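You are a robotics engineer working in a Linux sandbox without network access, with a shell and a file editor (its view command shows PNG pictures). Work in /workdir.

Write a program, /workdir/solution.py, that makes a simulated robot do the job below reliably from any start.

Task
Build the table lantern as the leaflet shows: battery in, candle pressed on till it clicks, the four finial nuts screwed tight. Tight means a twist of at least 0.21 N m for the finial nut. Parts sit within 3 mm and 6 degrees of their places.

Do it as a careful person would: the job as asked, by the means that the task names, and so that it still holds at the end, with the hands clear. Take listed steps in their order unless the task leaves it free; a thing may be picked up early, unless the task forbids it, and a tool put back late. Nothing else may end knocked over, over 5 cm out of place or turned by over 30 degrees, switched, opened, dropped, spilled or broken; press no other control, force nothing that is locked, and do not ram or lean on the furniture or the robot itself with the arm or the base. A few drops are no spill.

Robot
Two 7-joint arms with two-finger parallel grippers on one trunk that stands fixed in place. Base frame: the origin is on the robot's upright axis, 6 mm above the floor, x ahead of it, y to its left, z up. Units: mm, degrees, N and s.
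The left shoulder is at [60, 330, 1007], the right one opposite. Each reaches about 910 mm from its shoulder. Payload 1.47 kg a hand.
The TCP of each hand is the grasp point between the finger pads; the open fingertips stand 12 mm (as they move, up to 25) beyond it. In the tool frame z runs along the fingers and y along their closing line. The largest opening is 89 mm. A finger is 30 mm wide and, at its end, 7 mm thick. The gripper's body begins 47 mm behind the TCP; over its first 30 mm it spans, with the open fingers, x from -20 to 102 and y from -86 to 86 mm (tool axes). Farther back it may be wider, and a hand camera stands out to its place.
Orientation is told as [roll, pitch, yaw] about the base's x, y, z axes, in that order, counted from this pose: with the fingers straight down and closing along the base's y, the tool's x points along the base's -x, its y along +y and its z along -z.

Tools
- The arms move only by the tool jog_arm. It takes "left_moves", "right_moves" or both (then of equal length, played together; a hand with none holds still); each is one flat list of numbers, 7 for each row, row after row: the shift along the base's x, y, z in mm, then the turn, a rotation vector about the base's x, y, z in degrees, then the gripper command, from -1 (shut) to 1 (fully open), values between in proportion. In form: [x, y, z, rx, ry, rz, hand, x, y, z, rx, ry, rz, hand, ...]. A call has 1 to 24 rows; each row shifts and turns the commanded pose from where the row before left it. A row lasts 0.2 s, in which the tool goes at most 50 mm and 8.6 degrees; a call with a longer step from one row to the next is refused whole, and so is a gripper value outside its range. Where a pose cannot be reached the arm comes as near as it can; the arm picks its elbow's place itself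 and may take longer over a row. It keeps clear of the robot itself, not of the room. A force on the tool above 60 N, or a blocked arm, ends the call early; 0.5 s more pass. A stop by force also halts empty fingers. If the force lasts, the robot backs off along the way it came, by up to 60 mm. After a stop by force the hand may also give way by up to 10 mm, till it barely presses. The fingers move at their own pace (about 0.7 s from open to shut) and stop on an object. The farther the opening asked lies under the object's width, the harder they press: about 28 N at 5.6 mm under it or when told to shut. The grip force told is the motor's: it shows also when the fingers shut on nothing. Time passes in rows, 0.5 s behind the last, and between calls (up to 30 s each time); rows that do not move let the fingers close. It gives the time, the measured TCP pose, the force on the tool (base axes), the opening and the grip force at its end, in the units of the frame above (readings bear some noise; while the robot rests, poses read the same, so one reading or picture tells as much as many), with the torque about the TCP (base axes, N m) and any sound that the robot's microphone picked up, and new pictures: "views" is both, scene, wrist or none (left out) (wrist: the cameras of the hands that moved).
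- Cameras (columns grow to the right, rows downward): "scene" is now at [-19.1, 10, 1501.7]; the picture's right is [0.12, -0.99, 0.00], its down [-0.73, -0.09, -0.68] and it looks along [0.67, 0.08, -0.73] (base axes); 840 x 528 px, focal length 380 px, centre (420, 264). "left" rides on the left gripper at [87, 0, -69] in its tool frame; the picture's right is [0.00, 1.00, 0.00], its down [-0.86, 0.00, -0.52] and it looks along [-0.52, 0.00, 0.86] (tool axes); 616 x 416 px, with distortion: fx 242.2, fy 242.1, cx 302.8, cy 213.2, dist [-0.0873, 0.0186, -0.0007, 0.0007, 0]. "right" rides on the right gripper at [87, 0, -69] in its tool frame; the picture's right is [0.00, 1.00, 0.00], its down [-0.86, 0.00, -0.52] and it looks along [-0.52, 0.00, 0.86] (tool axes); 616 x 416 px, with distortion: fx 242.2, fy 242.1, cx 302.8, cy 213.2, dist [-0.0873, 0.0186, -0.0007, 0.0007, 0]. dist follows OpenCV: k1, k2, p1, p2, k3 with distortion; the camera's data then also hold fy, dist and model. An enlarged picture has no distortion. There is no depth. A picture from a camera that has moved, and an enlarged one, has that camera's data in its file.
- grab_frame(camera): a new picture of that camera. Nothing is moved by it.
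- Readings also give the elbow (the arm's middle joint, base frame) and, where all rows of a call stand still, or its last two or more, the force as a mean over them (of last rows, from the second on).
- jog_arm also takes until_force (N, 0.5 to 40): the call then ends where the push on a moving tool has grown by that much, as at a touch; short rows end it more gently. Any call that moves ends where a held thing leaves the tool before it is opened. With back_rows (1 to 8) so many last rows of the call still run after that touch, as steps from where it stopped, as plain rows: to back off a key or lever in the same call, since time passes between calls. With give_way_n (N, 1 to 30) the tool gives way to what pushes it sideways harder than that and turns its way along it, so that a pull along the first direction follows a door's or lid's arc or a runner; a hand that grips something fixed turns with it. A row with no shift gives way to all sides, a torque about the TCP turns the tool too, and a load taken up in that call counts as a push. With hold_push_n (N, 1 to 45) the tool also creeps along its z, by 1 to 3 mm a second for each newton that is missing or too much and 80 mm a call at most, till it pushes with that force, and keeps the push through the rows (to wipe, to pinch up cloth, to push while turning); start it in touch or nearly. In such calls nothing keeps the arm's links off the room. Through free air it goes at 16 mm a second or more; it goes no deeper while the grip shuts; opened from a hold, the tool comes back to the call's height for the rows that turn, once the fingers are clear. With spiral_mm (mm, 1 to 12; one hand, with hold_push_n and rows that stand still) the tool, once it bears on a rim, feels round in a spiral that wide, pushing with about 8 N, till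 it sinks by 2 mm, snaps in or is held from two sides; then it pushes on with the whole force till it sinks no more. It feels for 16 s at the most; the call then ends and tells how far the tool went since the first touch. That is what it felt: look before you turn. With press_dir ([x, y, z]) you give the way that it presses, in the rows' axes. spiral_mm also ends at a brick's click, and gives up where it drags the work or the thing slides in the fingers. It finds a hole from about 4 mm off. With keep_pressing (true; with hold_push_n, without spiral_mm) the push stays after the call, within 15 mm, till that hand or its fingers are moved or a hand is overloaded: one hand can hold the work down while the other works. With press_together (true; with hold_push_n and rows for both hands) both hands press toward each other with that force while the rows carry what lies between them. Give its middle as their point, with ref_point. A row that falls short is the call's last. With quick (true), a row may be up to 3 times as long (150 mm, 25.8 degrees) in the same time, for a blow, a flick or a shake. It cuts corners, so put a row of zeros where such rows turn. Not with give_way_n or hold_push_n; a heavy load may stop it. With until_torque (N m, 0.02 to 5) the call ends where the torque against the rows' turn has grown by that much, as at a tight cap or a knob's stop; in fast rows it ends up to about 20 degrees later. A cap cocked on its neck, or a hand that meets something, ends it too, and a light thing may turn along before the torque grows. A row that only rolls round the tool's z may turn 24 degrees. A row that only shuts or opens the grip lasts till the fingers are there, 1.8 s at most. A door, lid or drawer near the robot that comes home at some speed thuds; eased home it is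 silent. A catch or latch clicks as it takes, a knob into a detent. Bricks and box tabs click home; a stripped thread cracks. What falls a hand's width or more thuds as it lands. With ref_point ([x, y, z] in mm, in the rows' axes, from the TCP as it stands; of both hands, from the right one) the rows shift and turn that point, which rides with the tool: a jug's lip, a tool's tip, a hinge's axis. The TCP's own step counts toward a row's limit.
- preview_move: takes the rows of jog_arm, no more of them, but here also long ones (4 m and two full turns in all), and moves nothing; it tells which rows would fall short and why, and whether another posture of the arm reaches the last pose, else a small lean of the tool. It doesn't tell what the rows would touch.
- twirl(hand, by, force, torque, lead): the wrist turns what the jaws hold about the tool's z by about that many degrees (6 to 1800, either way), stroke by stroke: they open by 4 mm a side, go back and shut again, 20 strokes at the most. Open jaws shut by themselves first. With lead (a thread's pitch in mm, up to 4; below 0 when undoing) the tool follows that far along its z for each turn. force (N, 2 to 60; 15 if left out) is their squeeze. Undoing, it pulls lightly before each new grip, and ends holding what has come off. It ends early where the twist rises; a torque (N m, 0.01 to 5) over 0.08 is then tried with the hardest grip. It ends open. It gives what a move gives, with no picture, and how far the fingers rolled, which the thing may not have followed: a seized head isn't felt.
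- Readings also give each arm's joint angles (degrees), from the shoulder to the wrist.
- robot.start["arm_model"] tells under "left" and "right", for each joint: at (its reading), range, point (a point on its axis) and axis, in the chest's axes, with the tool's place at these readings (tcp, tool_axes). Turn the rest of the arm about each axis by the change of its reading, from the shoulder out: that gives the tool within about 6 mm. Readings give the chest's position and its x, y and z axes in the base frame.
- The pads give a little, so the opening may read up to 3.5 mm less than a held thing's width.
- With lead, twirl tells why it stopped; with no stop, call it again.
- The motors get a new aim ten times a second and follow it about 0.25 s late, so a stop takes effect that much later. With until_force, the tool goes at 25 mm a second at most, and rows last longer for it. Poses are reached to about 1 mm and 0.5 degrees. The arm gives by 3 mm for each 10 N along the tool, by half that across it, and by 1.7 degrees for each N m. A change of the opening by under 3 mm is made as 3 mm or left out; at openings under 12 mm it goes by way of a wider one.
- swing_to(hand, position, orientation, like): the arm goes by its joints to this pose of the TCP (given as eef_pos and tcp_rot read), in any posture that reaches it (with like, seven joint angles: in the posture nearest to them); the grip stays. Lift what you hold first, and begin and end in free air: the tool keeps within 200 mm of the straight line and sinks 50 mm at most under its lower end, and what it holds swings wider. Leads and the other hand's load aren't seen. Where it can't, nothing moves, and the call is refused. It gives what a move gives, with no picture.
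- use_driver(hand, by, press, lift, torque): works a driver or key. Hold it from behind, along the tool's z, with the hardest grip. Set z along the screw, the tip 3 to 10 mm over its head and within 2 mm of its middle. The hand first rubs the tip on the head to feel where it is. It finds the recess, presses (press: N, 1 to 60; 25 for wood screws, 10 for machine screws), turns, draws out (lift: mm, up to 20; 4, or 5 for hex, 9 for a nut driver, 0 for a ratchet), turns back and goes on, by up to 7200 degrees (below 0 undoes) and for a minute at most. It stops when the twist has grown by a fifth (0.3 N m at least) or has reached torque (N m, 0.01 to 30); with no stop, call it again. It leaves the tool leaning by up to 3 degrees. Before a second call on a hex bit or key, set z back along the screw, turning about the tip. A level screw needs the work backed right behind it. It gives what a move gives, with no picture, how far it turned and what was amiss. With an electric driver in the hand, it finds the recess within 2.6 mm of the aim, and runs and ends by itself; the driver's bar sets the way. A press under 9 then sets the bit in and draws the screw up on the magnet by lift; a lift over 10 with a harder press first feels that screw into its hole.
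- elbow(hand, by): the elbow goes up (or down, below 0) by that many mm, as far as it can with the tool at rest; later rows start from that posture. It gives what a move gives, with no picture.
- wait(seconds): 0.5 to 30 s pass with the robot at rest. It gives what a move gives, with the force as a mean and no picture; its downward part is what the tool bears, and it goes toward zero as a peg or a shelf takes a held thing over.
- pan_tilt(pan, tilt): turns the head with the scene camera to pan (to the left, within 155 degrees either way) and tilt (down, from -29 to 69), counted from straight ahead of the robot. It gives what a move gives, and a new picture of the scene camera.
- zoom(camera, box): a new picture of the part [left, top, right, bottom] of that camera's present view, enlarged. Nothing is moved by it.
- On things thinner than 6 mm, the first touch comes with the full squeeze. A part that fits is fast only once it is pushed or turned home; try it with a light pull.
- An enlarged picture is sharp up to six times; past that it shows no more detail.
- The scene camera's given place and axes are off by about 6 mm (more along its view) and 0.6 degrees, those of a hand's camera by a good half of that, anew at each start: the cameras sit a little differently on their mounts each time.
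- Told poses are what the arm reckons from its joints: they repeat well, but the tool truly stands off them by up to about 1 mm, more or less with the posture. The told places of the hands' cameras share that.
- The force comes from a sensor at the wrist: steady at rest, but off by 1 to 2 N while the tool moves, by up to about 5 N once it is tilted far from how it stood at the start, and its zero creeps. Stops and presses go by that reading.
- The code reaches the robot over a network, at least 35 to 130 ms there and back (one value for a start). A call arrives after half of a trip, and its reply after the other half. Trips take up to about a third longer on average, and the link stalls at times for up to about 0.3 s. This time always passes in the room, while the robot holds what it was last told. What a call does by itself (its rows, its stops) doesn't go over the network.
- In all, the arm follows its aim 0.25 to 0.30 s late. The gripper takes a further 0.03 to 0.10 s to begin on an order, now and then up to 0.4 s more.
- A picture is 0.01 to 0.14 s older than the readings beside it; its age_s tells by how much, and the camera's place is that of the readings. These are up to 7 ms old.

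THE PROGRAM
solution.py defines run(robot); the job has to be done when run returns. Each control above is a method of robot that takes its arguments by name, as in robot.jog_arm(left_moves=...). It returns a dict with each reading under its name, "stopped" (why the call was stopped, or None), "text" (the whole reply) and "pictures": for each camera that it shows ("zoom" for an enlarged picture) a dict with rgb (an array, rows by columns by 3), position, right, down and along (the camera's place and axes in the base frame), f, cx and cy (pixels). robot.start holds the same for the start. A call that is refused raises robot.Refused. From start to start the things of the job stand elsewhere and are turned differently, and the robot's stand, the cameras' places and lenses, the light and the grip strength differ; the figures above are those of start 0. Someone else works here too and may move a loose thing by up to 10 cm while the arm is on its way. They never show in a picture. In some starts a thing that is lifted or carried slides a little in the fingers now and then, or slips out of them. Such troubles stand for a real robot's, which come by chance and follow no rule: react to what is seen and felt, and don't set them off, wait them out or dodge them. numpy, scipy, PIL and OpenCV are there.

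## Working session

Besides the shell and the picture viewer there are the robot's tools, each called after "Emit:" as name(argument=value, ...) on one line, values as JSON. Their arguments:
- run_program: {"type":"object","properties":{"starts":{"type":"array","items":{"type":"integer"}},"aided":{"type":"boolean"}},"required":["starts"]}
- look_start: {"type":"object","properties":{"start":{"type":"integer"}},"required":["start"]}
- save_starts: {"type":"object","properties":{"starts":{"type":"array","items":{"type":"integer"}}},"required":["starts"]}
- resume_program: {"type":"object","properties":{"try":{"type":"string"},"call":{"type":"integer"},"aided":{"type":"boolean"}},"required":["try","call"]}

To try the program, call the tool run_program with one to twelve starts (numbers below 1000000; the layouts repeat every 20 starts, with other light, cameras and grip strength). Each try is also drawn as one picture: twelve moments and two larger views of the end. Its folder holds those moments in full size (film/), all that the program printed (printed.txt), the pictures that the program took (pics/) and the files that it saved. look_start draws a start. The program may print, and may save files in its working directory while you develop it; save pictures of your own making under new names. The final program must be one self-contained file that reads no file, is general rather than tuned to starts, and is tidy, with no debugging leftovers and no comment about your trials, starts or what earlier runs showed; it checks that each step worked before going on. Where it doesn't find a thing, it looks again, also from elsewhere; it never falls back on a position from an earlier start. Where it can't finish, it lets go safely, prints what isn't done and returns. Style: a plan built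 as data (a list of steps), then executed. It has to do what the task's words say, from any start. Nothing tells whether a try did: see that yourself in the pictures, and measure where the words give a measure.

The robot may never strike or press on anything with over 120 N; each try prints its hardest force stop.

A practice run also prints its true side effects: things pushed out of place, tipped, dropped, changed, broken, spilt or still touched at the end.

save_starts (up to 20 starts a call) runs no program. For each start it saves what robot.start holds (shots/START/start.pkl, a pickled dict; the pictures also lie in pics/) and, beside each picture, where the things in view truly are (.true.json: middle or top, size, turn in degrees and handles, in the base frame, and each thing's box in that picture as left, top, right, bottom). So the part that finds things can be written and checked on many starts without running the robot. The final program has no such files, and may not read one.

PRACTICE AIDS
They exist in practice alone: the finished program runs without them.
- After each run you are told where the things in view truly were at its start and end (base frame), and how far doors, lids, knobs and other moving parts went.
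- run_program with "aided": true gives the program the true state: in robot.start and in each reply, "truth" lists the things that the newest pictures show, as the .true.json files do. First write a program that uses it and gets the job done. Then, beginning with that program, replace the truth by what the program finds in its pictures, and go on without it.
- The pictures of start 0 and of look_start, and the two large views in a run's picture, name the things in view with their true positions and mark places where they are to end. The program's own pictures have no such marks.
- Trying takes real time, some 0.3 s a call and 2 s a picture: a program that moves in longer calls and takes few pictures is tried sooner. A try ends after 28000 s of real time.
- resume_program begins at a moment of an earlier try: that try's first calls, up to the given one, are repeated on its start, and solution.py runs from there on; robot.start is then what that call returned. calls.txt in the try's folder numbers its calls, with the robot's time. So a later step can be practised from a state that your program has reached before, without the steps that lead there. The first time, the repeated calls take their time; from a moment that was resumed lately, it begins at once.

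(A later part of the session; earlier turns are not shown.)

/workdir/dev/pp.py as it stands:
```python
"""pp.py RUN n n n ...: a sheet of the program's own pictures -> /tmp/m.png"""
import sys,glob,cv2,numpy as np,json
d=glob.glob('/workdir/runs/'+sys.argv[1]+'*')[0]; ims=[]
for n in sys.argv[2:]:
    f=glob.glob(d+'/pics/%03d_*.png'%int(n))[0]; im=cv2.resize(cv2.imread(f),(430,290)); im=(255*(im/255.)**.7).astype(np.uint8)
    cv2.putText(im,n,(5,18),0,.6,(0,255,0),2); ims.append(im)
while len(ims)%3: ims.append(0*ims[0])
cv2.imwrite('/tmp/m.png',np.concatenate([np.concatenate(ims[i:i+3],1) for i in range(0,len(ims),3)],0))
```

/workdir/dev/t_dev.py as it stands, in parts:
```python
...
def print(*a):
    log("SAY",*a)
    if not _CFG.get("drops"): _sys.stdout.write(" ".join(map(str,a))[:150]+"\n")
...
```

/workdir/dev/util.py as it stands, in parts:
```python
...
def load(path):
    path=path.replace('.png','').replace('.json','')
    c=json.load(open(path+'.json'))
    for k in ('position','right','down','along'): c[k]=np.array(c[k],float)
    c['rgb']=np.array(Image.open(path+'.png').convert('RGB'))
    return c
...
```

View /tmp/b70.png

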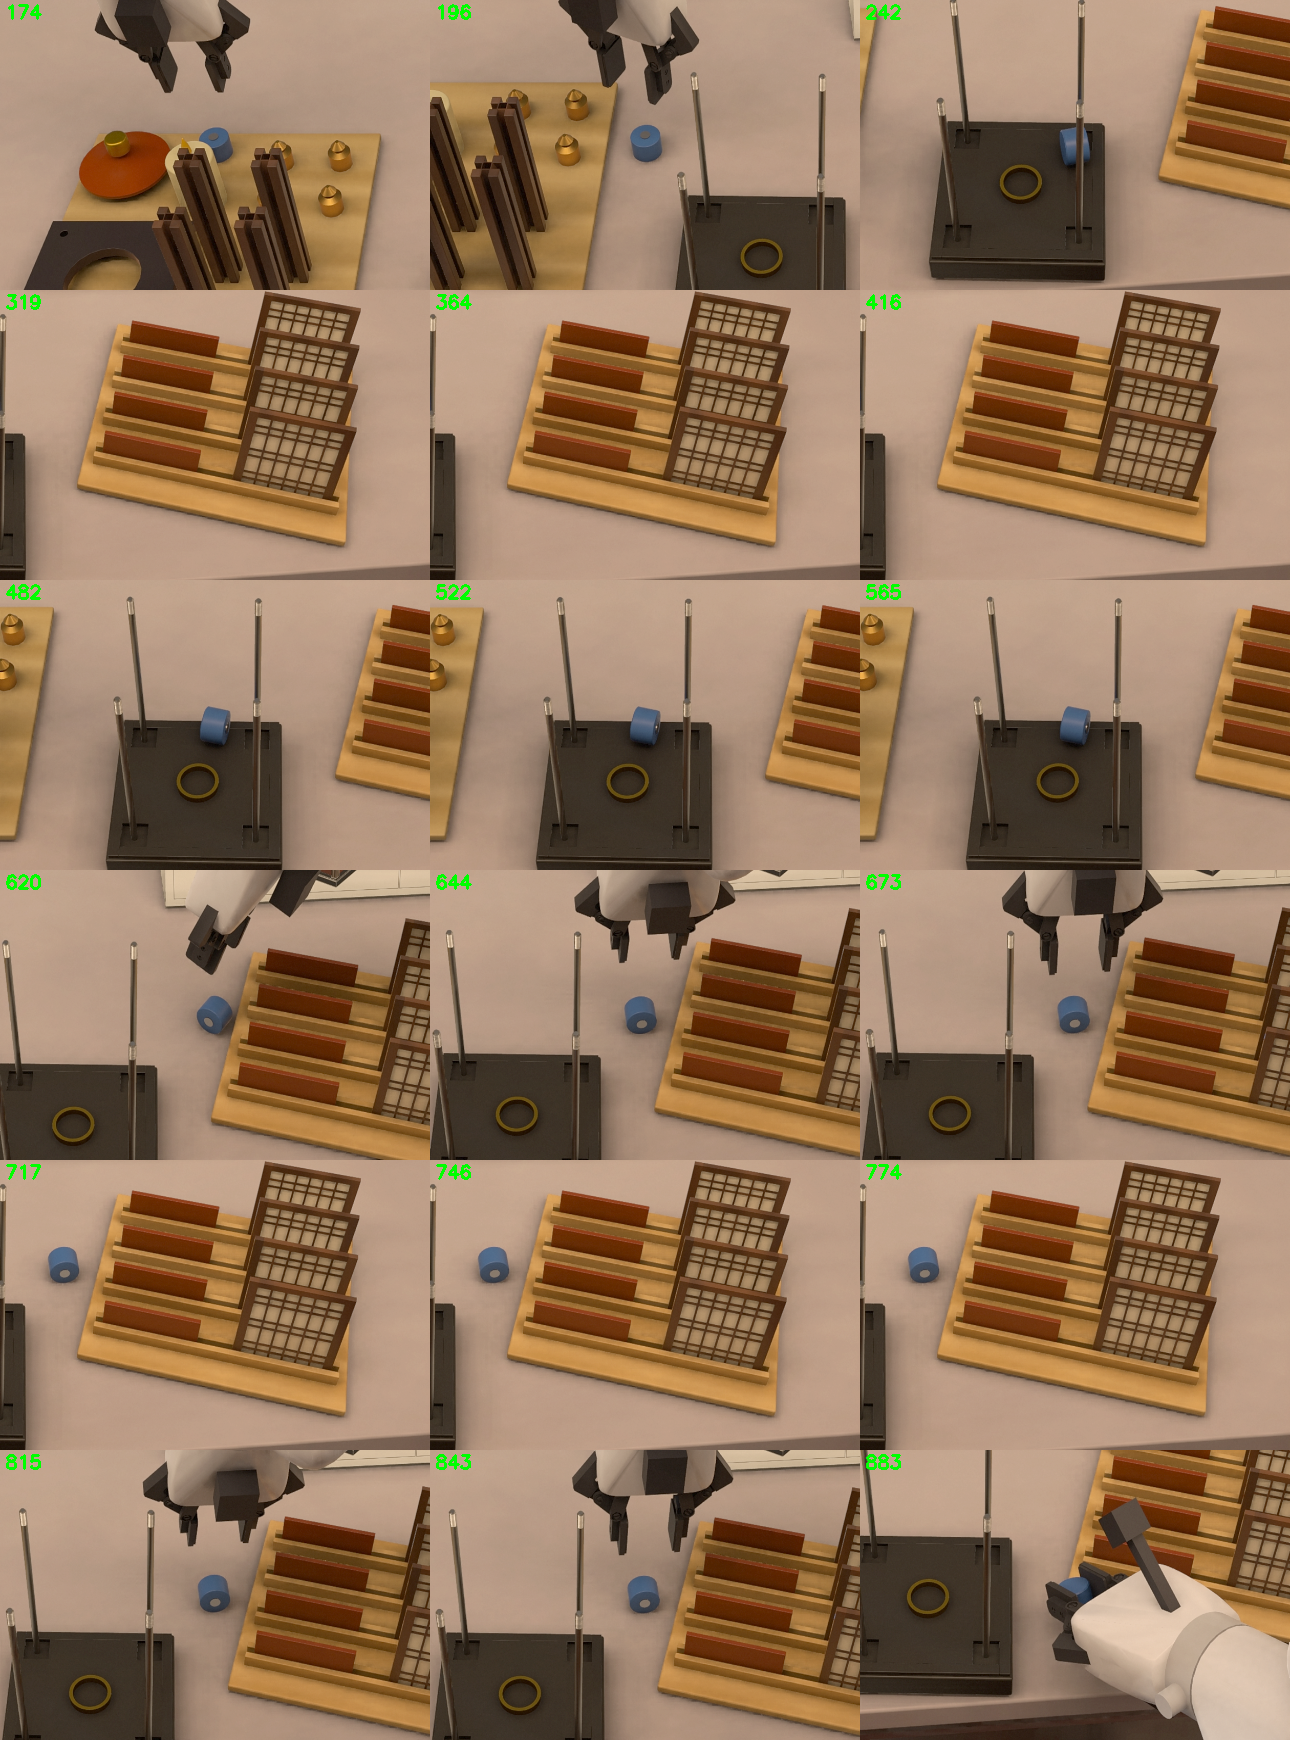

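View /tmp/m.png

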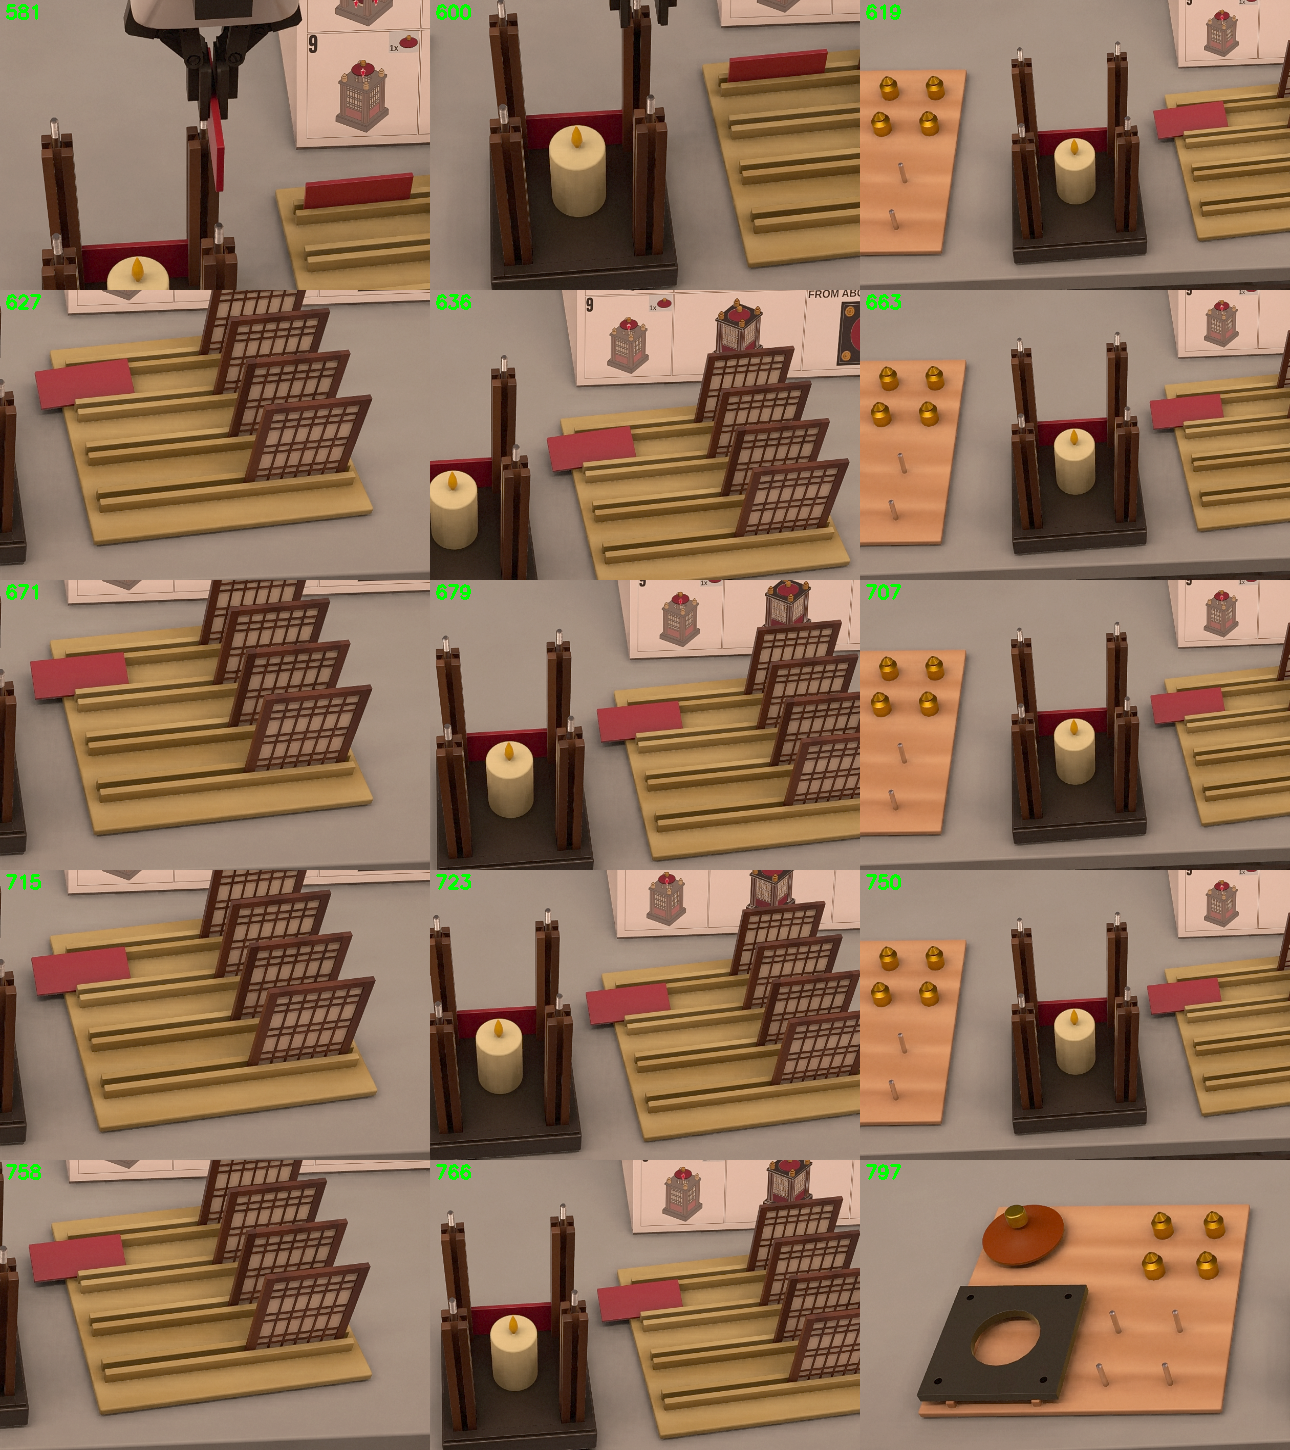

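```bash
cd /workdir/dev; python3 - <<'E'
import json,glob,os,numpy as np
def pics(run):
    for f in sorted(glob.glob('/workdir/runs/%s/pics/*_zoom.json'%run),key=lambda f:int(os.path.basename(f).split('_')[0])):
        yield int(os.path.basename(f).split('_')[0]),json.load(open(f))
P=list(pics('070_start70'))
s=[n for n,j in P if j['position'][2]>1400 and 883<n<1030]
print(s); os.system('python3 pp.py 070_start70 643 645 672 '+' '.join(map(str,s[:9]))+'; cp /tmp/m.png /tmp/b70.png')
P=list(pics('070_start74'))
s=[n for n,j in P if j['position'][2]>1400 and 800<n<1360 and j['f']>2100]
print(s); os.system('python3 pp.py 070_start74 '+' '.join(map(str,s[-15:])))
E
```

```text
[900, 908, 912, 916, 920, 929, 938, 950, 960, 971, 983, 989, 1007, 1014]
[822, 865, 914, 964, 1007, 1051, 1094, 1137, 1181, 1225, 1269, 1313, 1322, 1335, 1354]
```

View /tmp/b70.png

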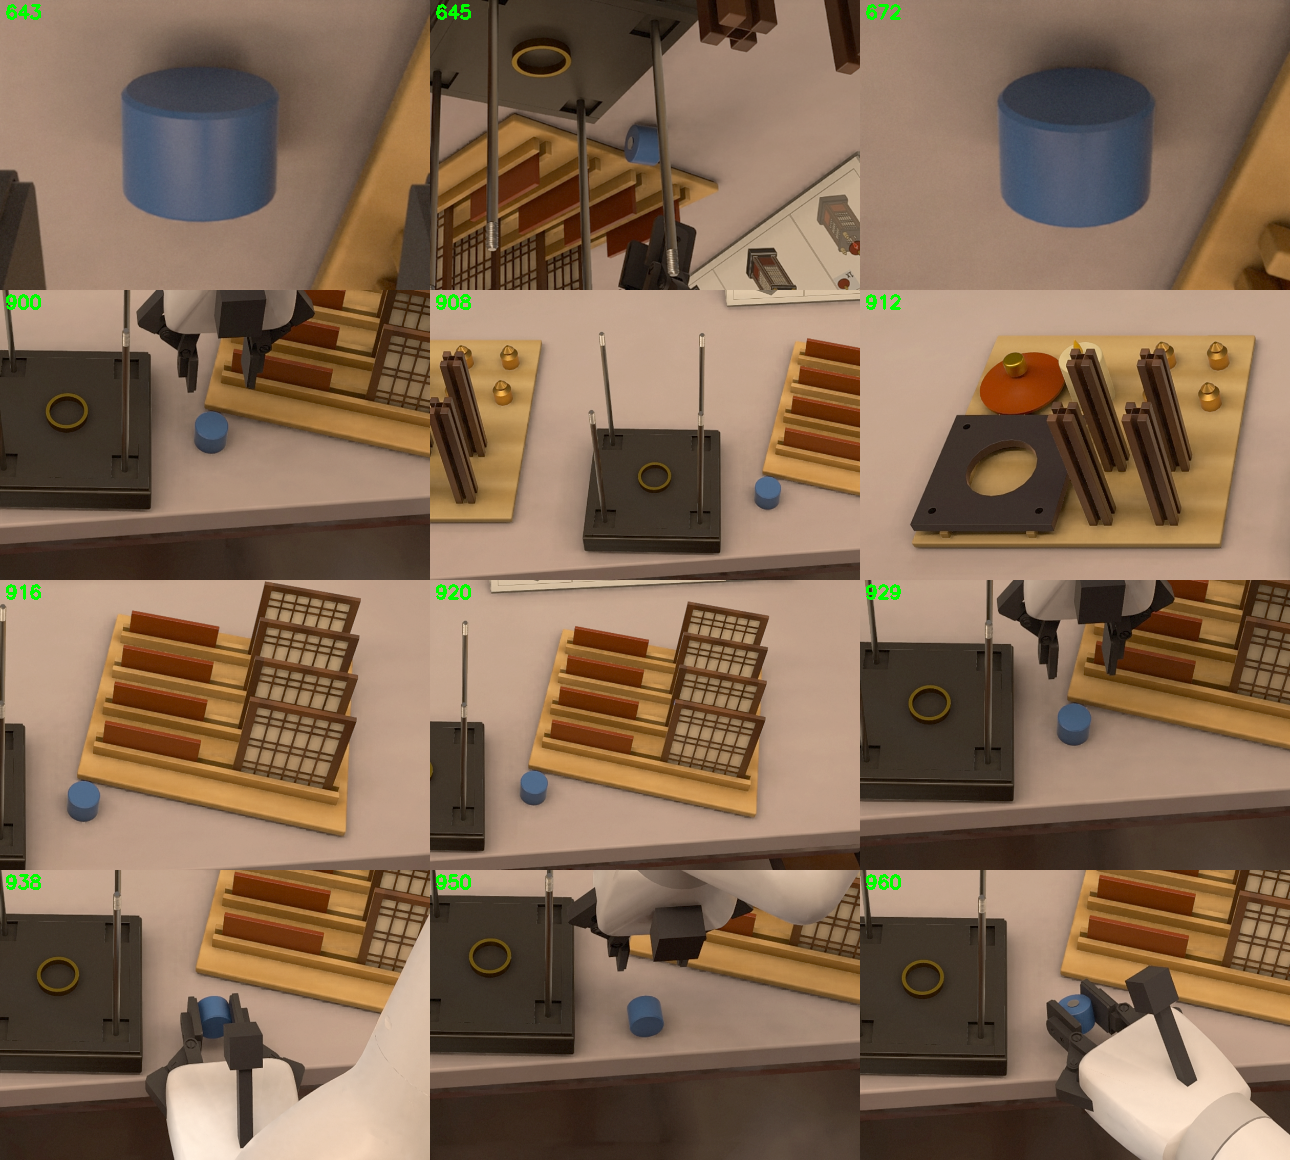

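View /tmp/m.png

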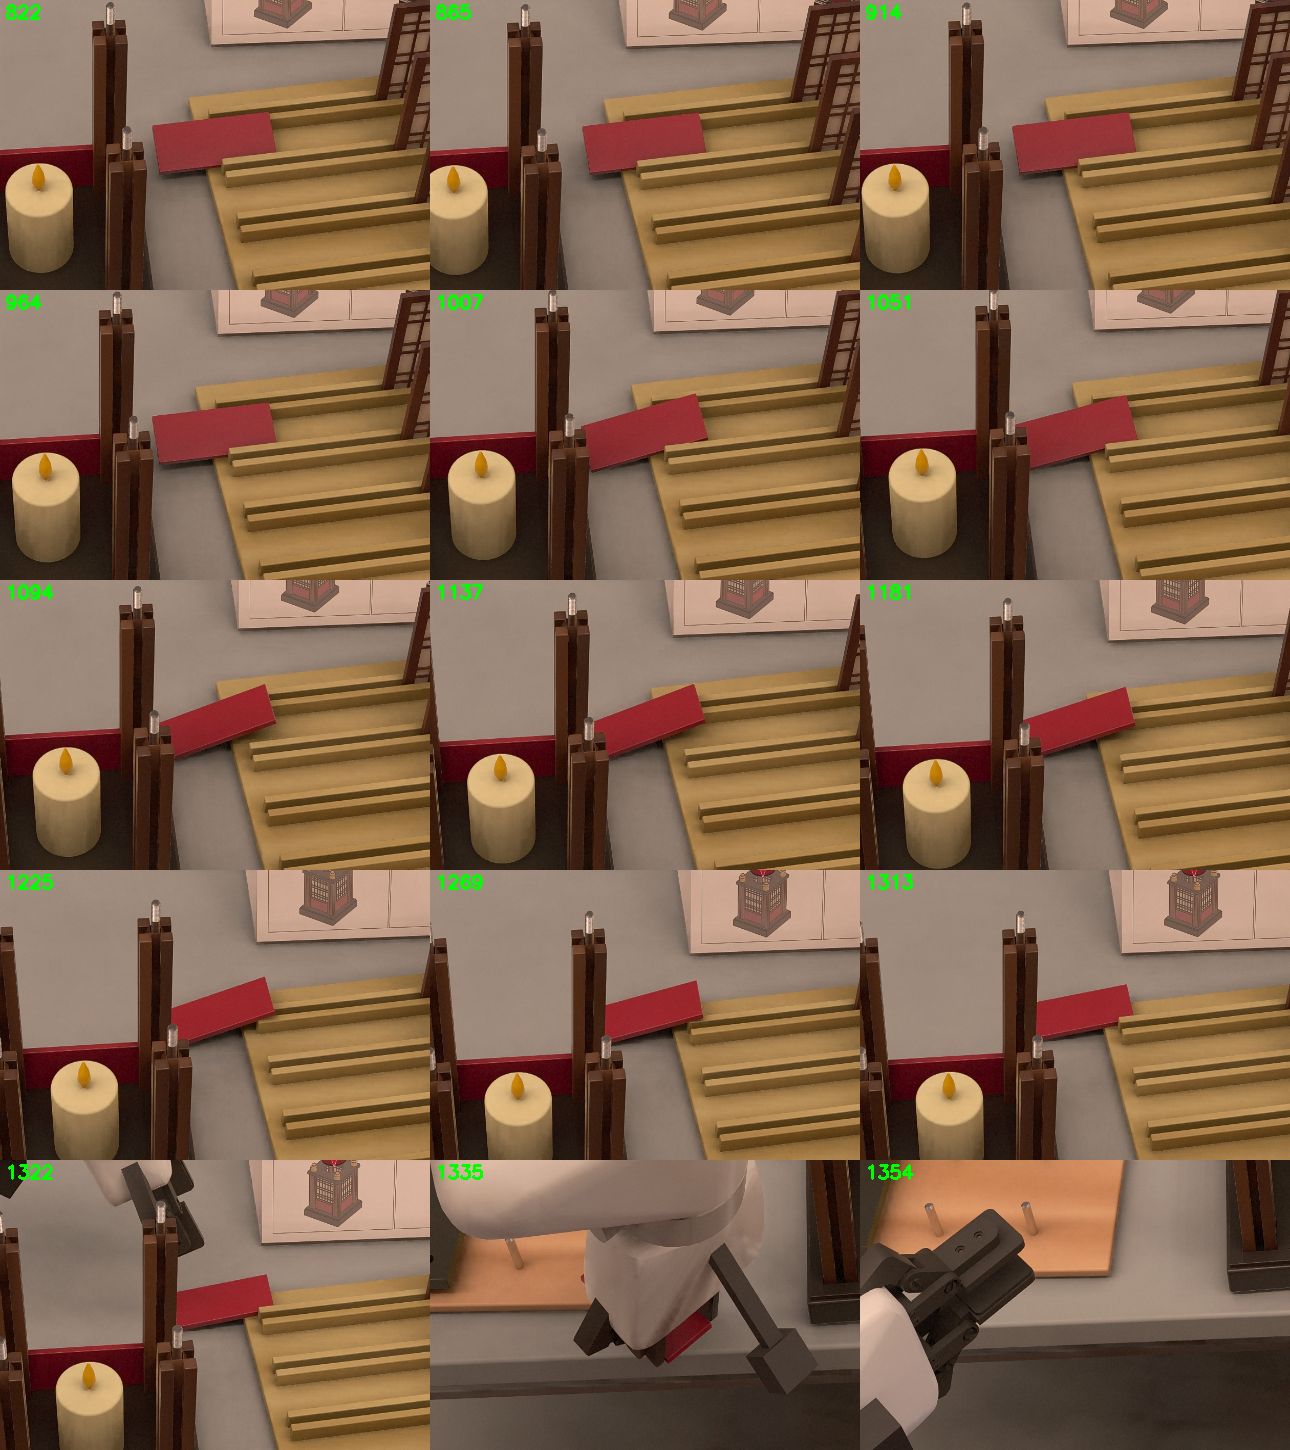

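```bash
cd /workdir; python3 dev/pp.py 070_start70 989 1007 1014; cmp solution.py runs/070_start70/solution.py && echo "delivered file = tested file"; grep -c "slipped out" runs/070_start*/printed.txt | sed 's/.*start//; s/\/printed.txt//' | tr '\n' ' '; echo; grep -n -i -E "#.*(start [0-9]|trial|earlier run|debug|todo)" solution.py; head -24 solution.py
```

```text
delivered file = tested file
37:2 59:3 66:0 67:2 68:2 69:0 70:2 71:0 72:1 73:0 74:1 75:0 
"""Builds the table lantern of the leaflet.

Every part is found by fitting its shape to the edges in the cameras' pictures. The job is a list of
steps (PLAN); each step is checked by sight and touch before the next one begins.
"""
import copy
import heapq
import itertools
from contextlib import suppress
from dataclasses import dataclass
from functools import cached_property, lru_cache, partial

import cv2
import numpy as np
from numpy.linalg import inv, norm
from scipy.linalg import block_diag
from scipy.ndimage import gaussian_filter, map_coordinates
from scipy.spatial import cKDTree
from scipy.spatial.transform import Rotation

CORNERS = [(1, 1), (1, -1), (-1, -1), (-1, 1)]


# ---------------------------------------------------------------- poses (4 x 4, mm and degrees)
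```

View /tmp/m.png

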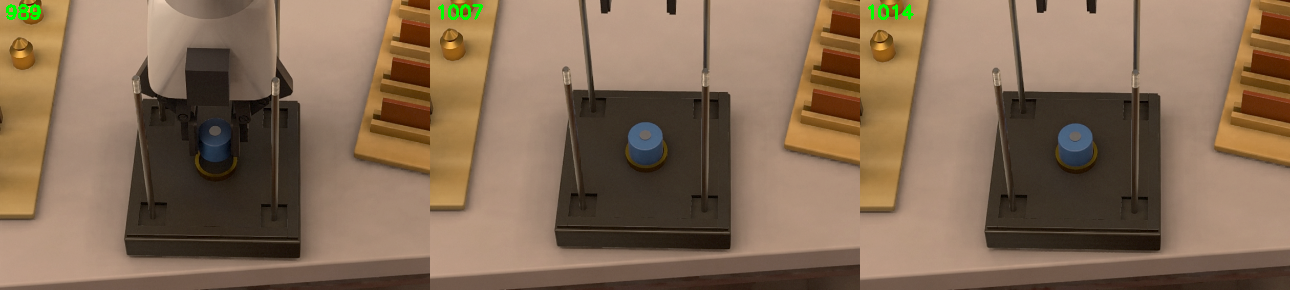

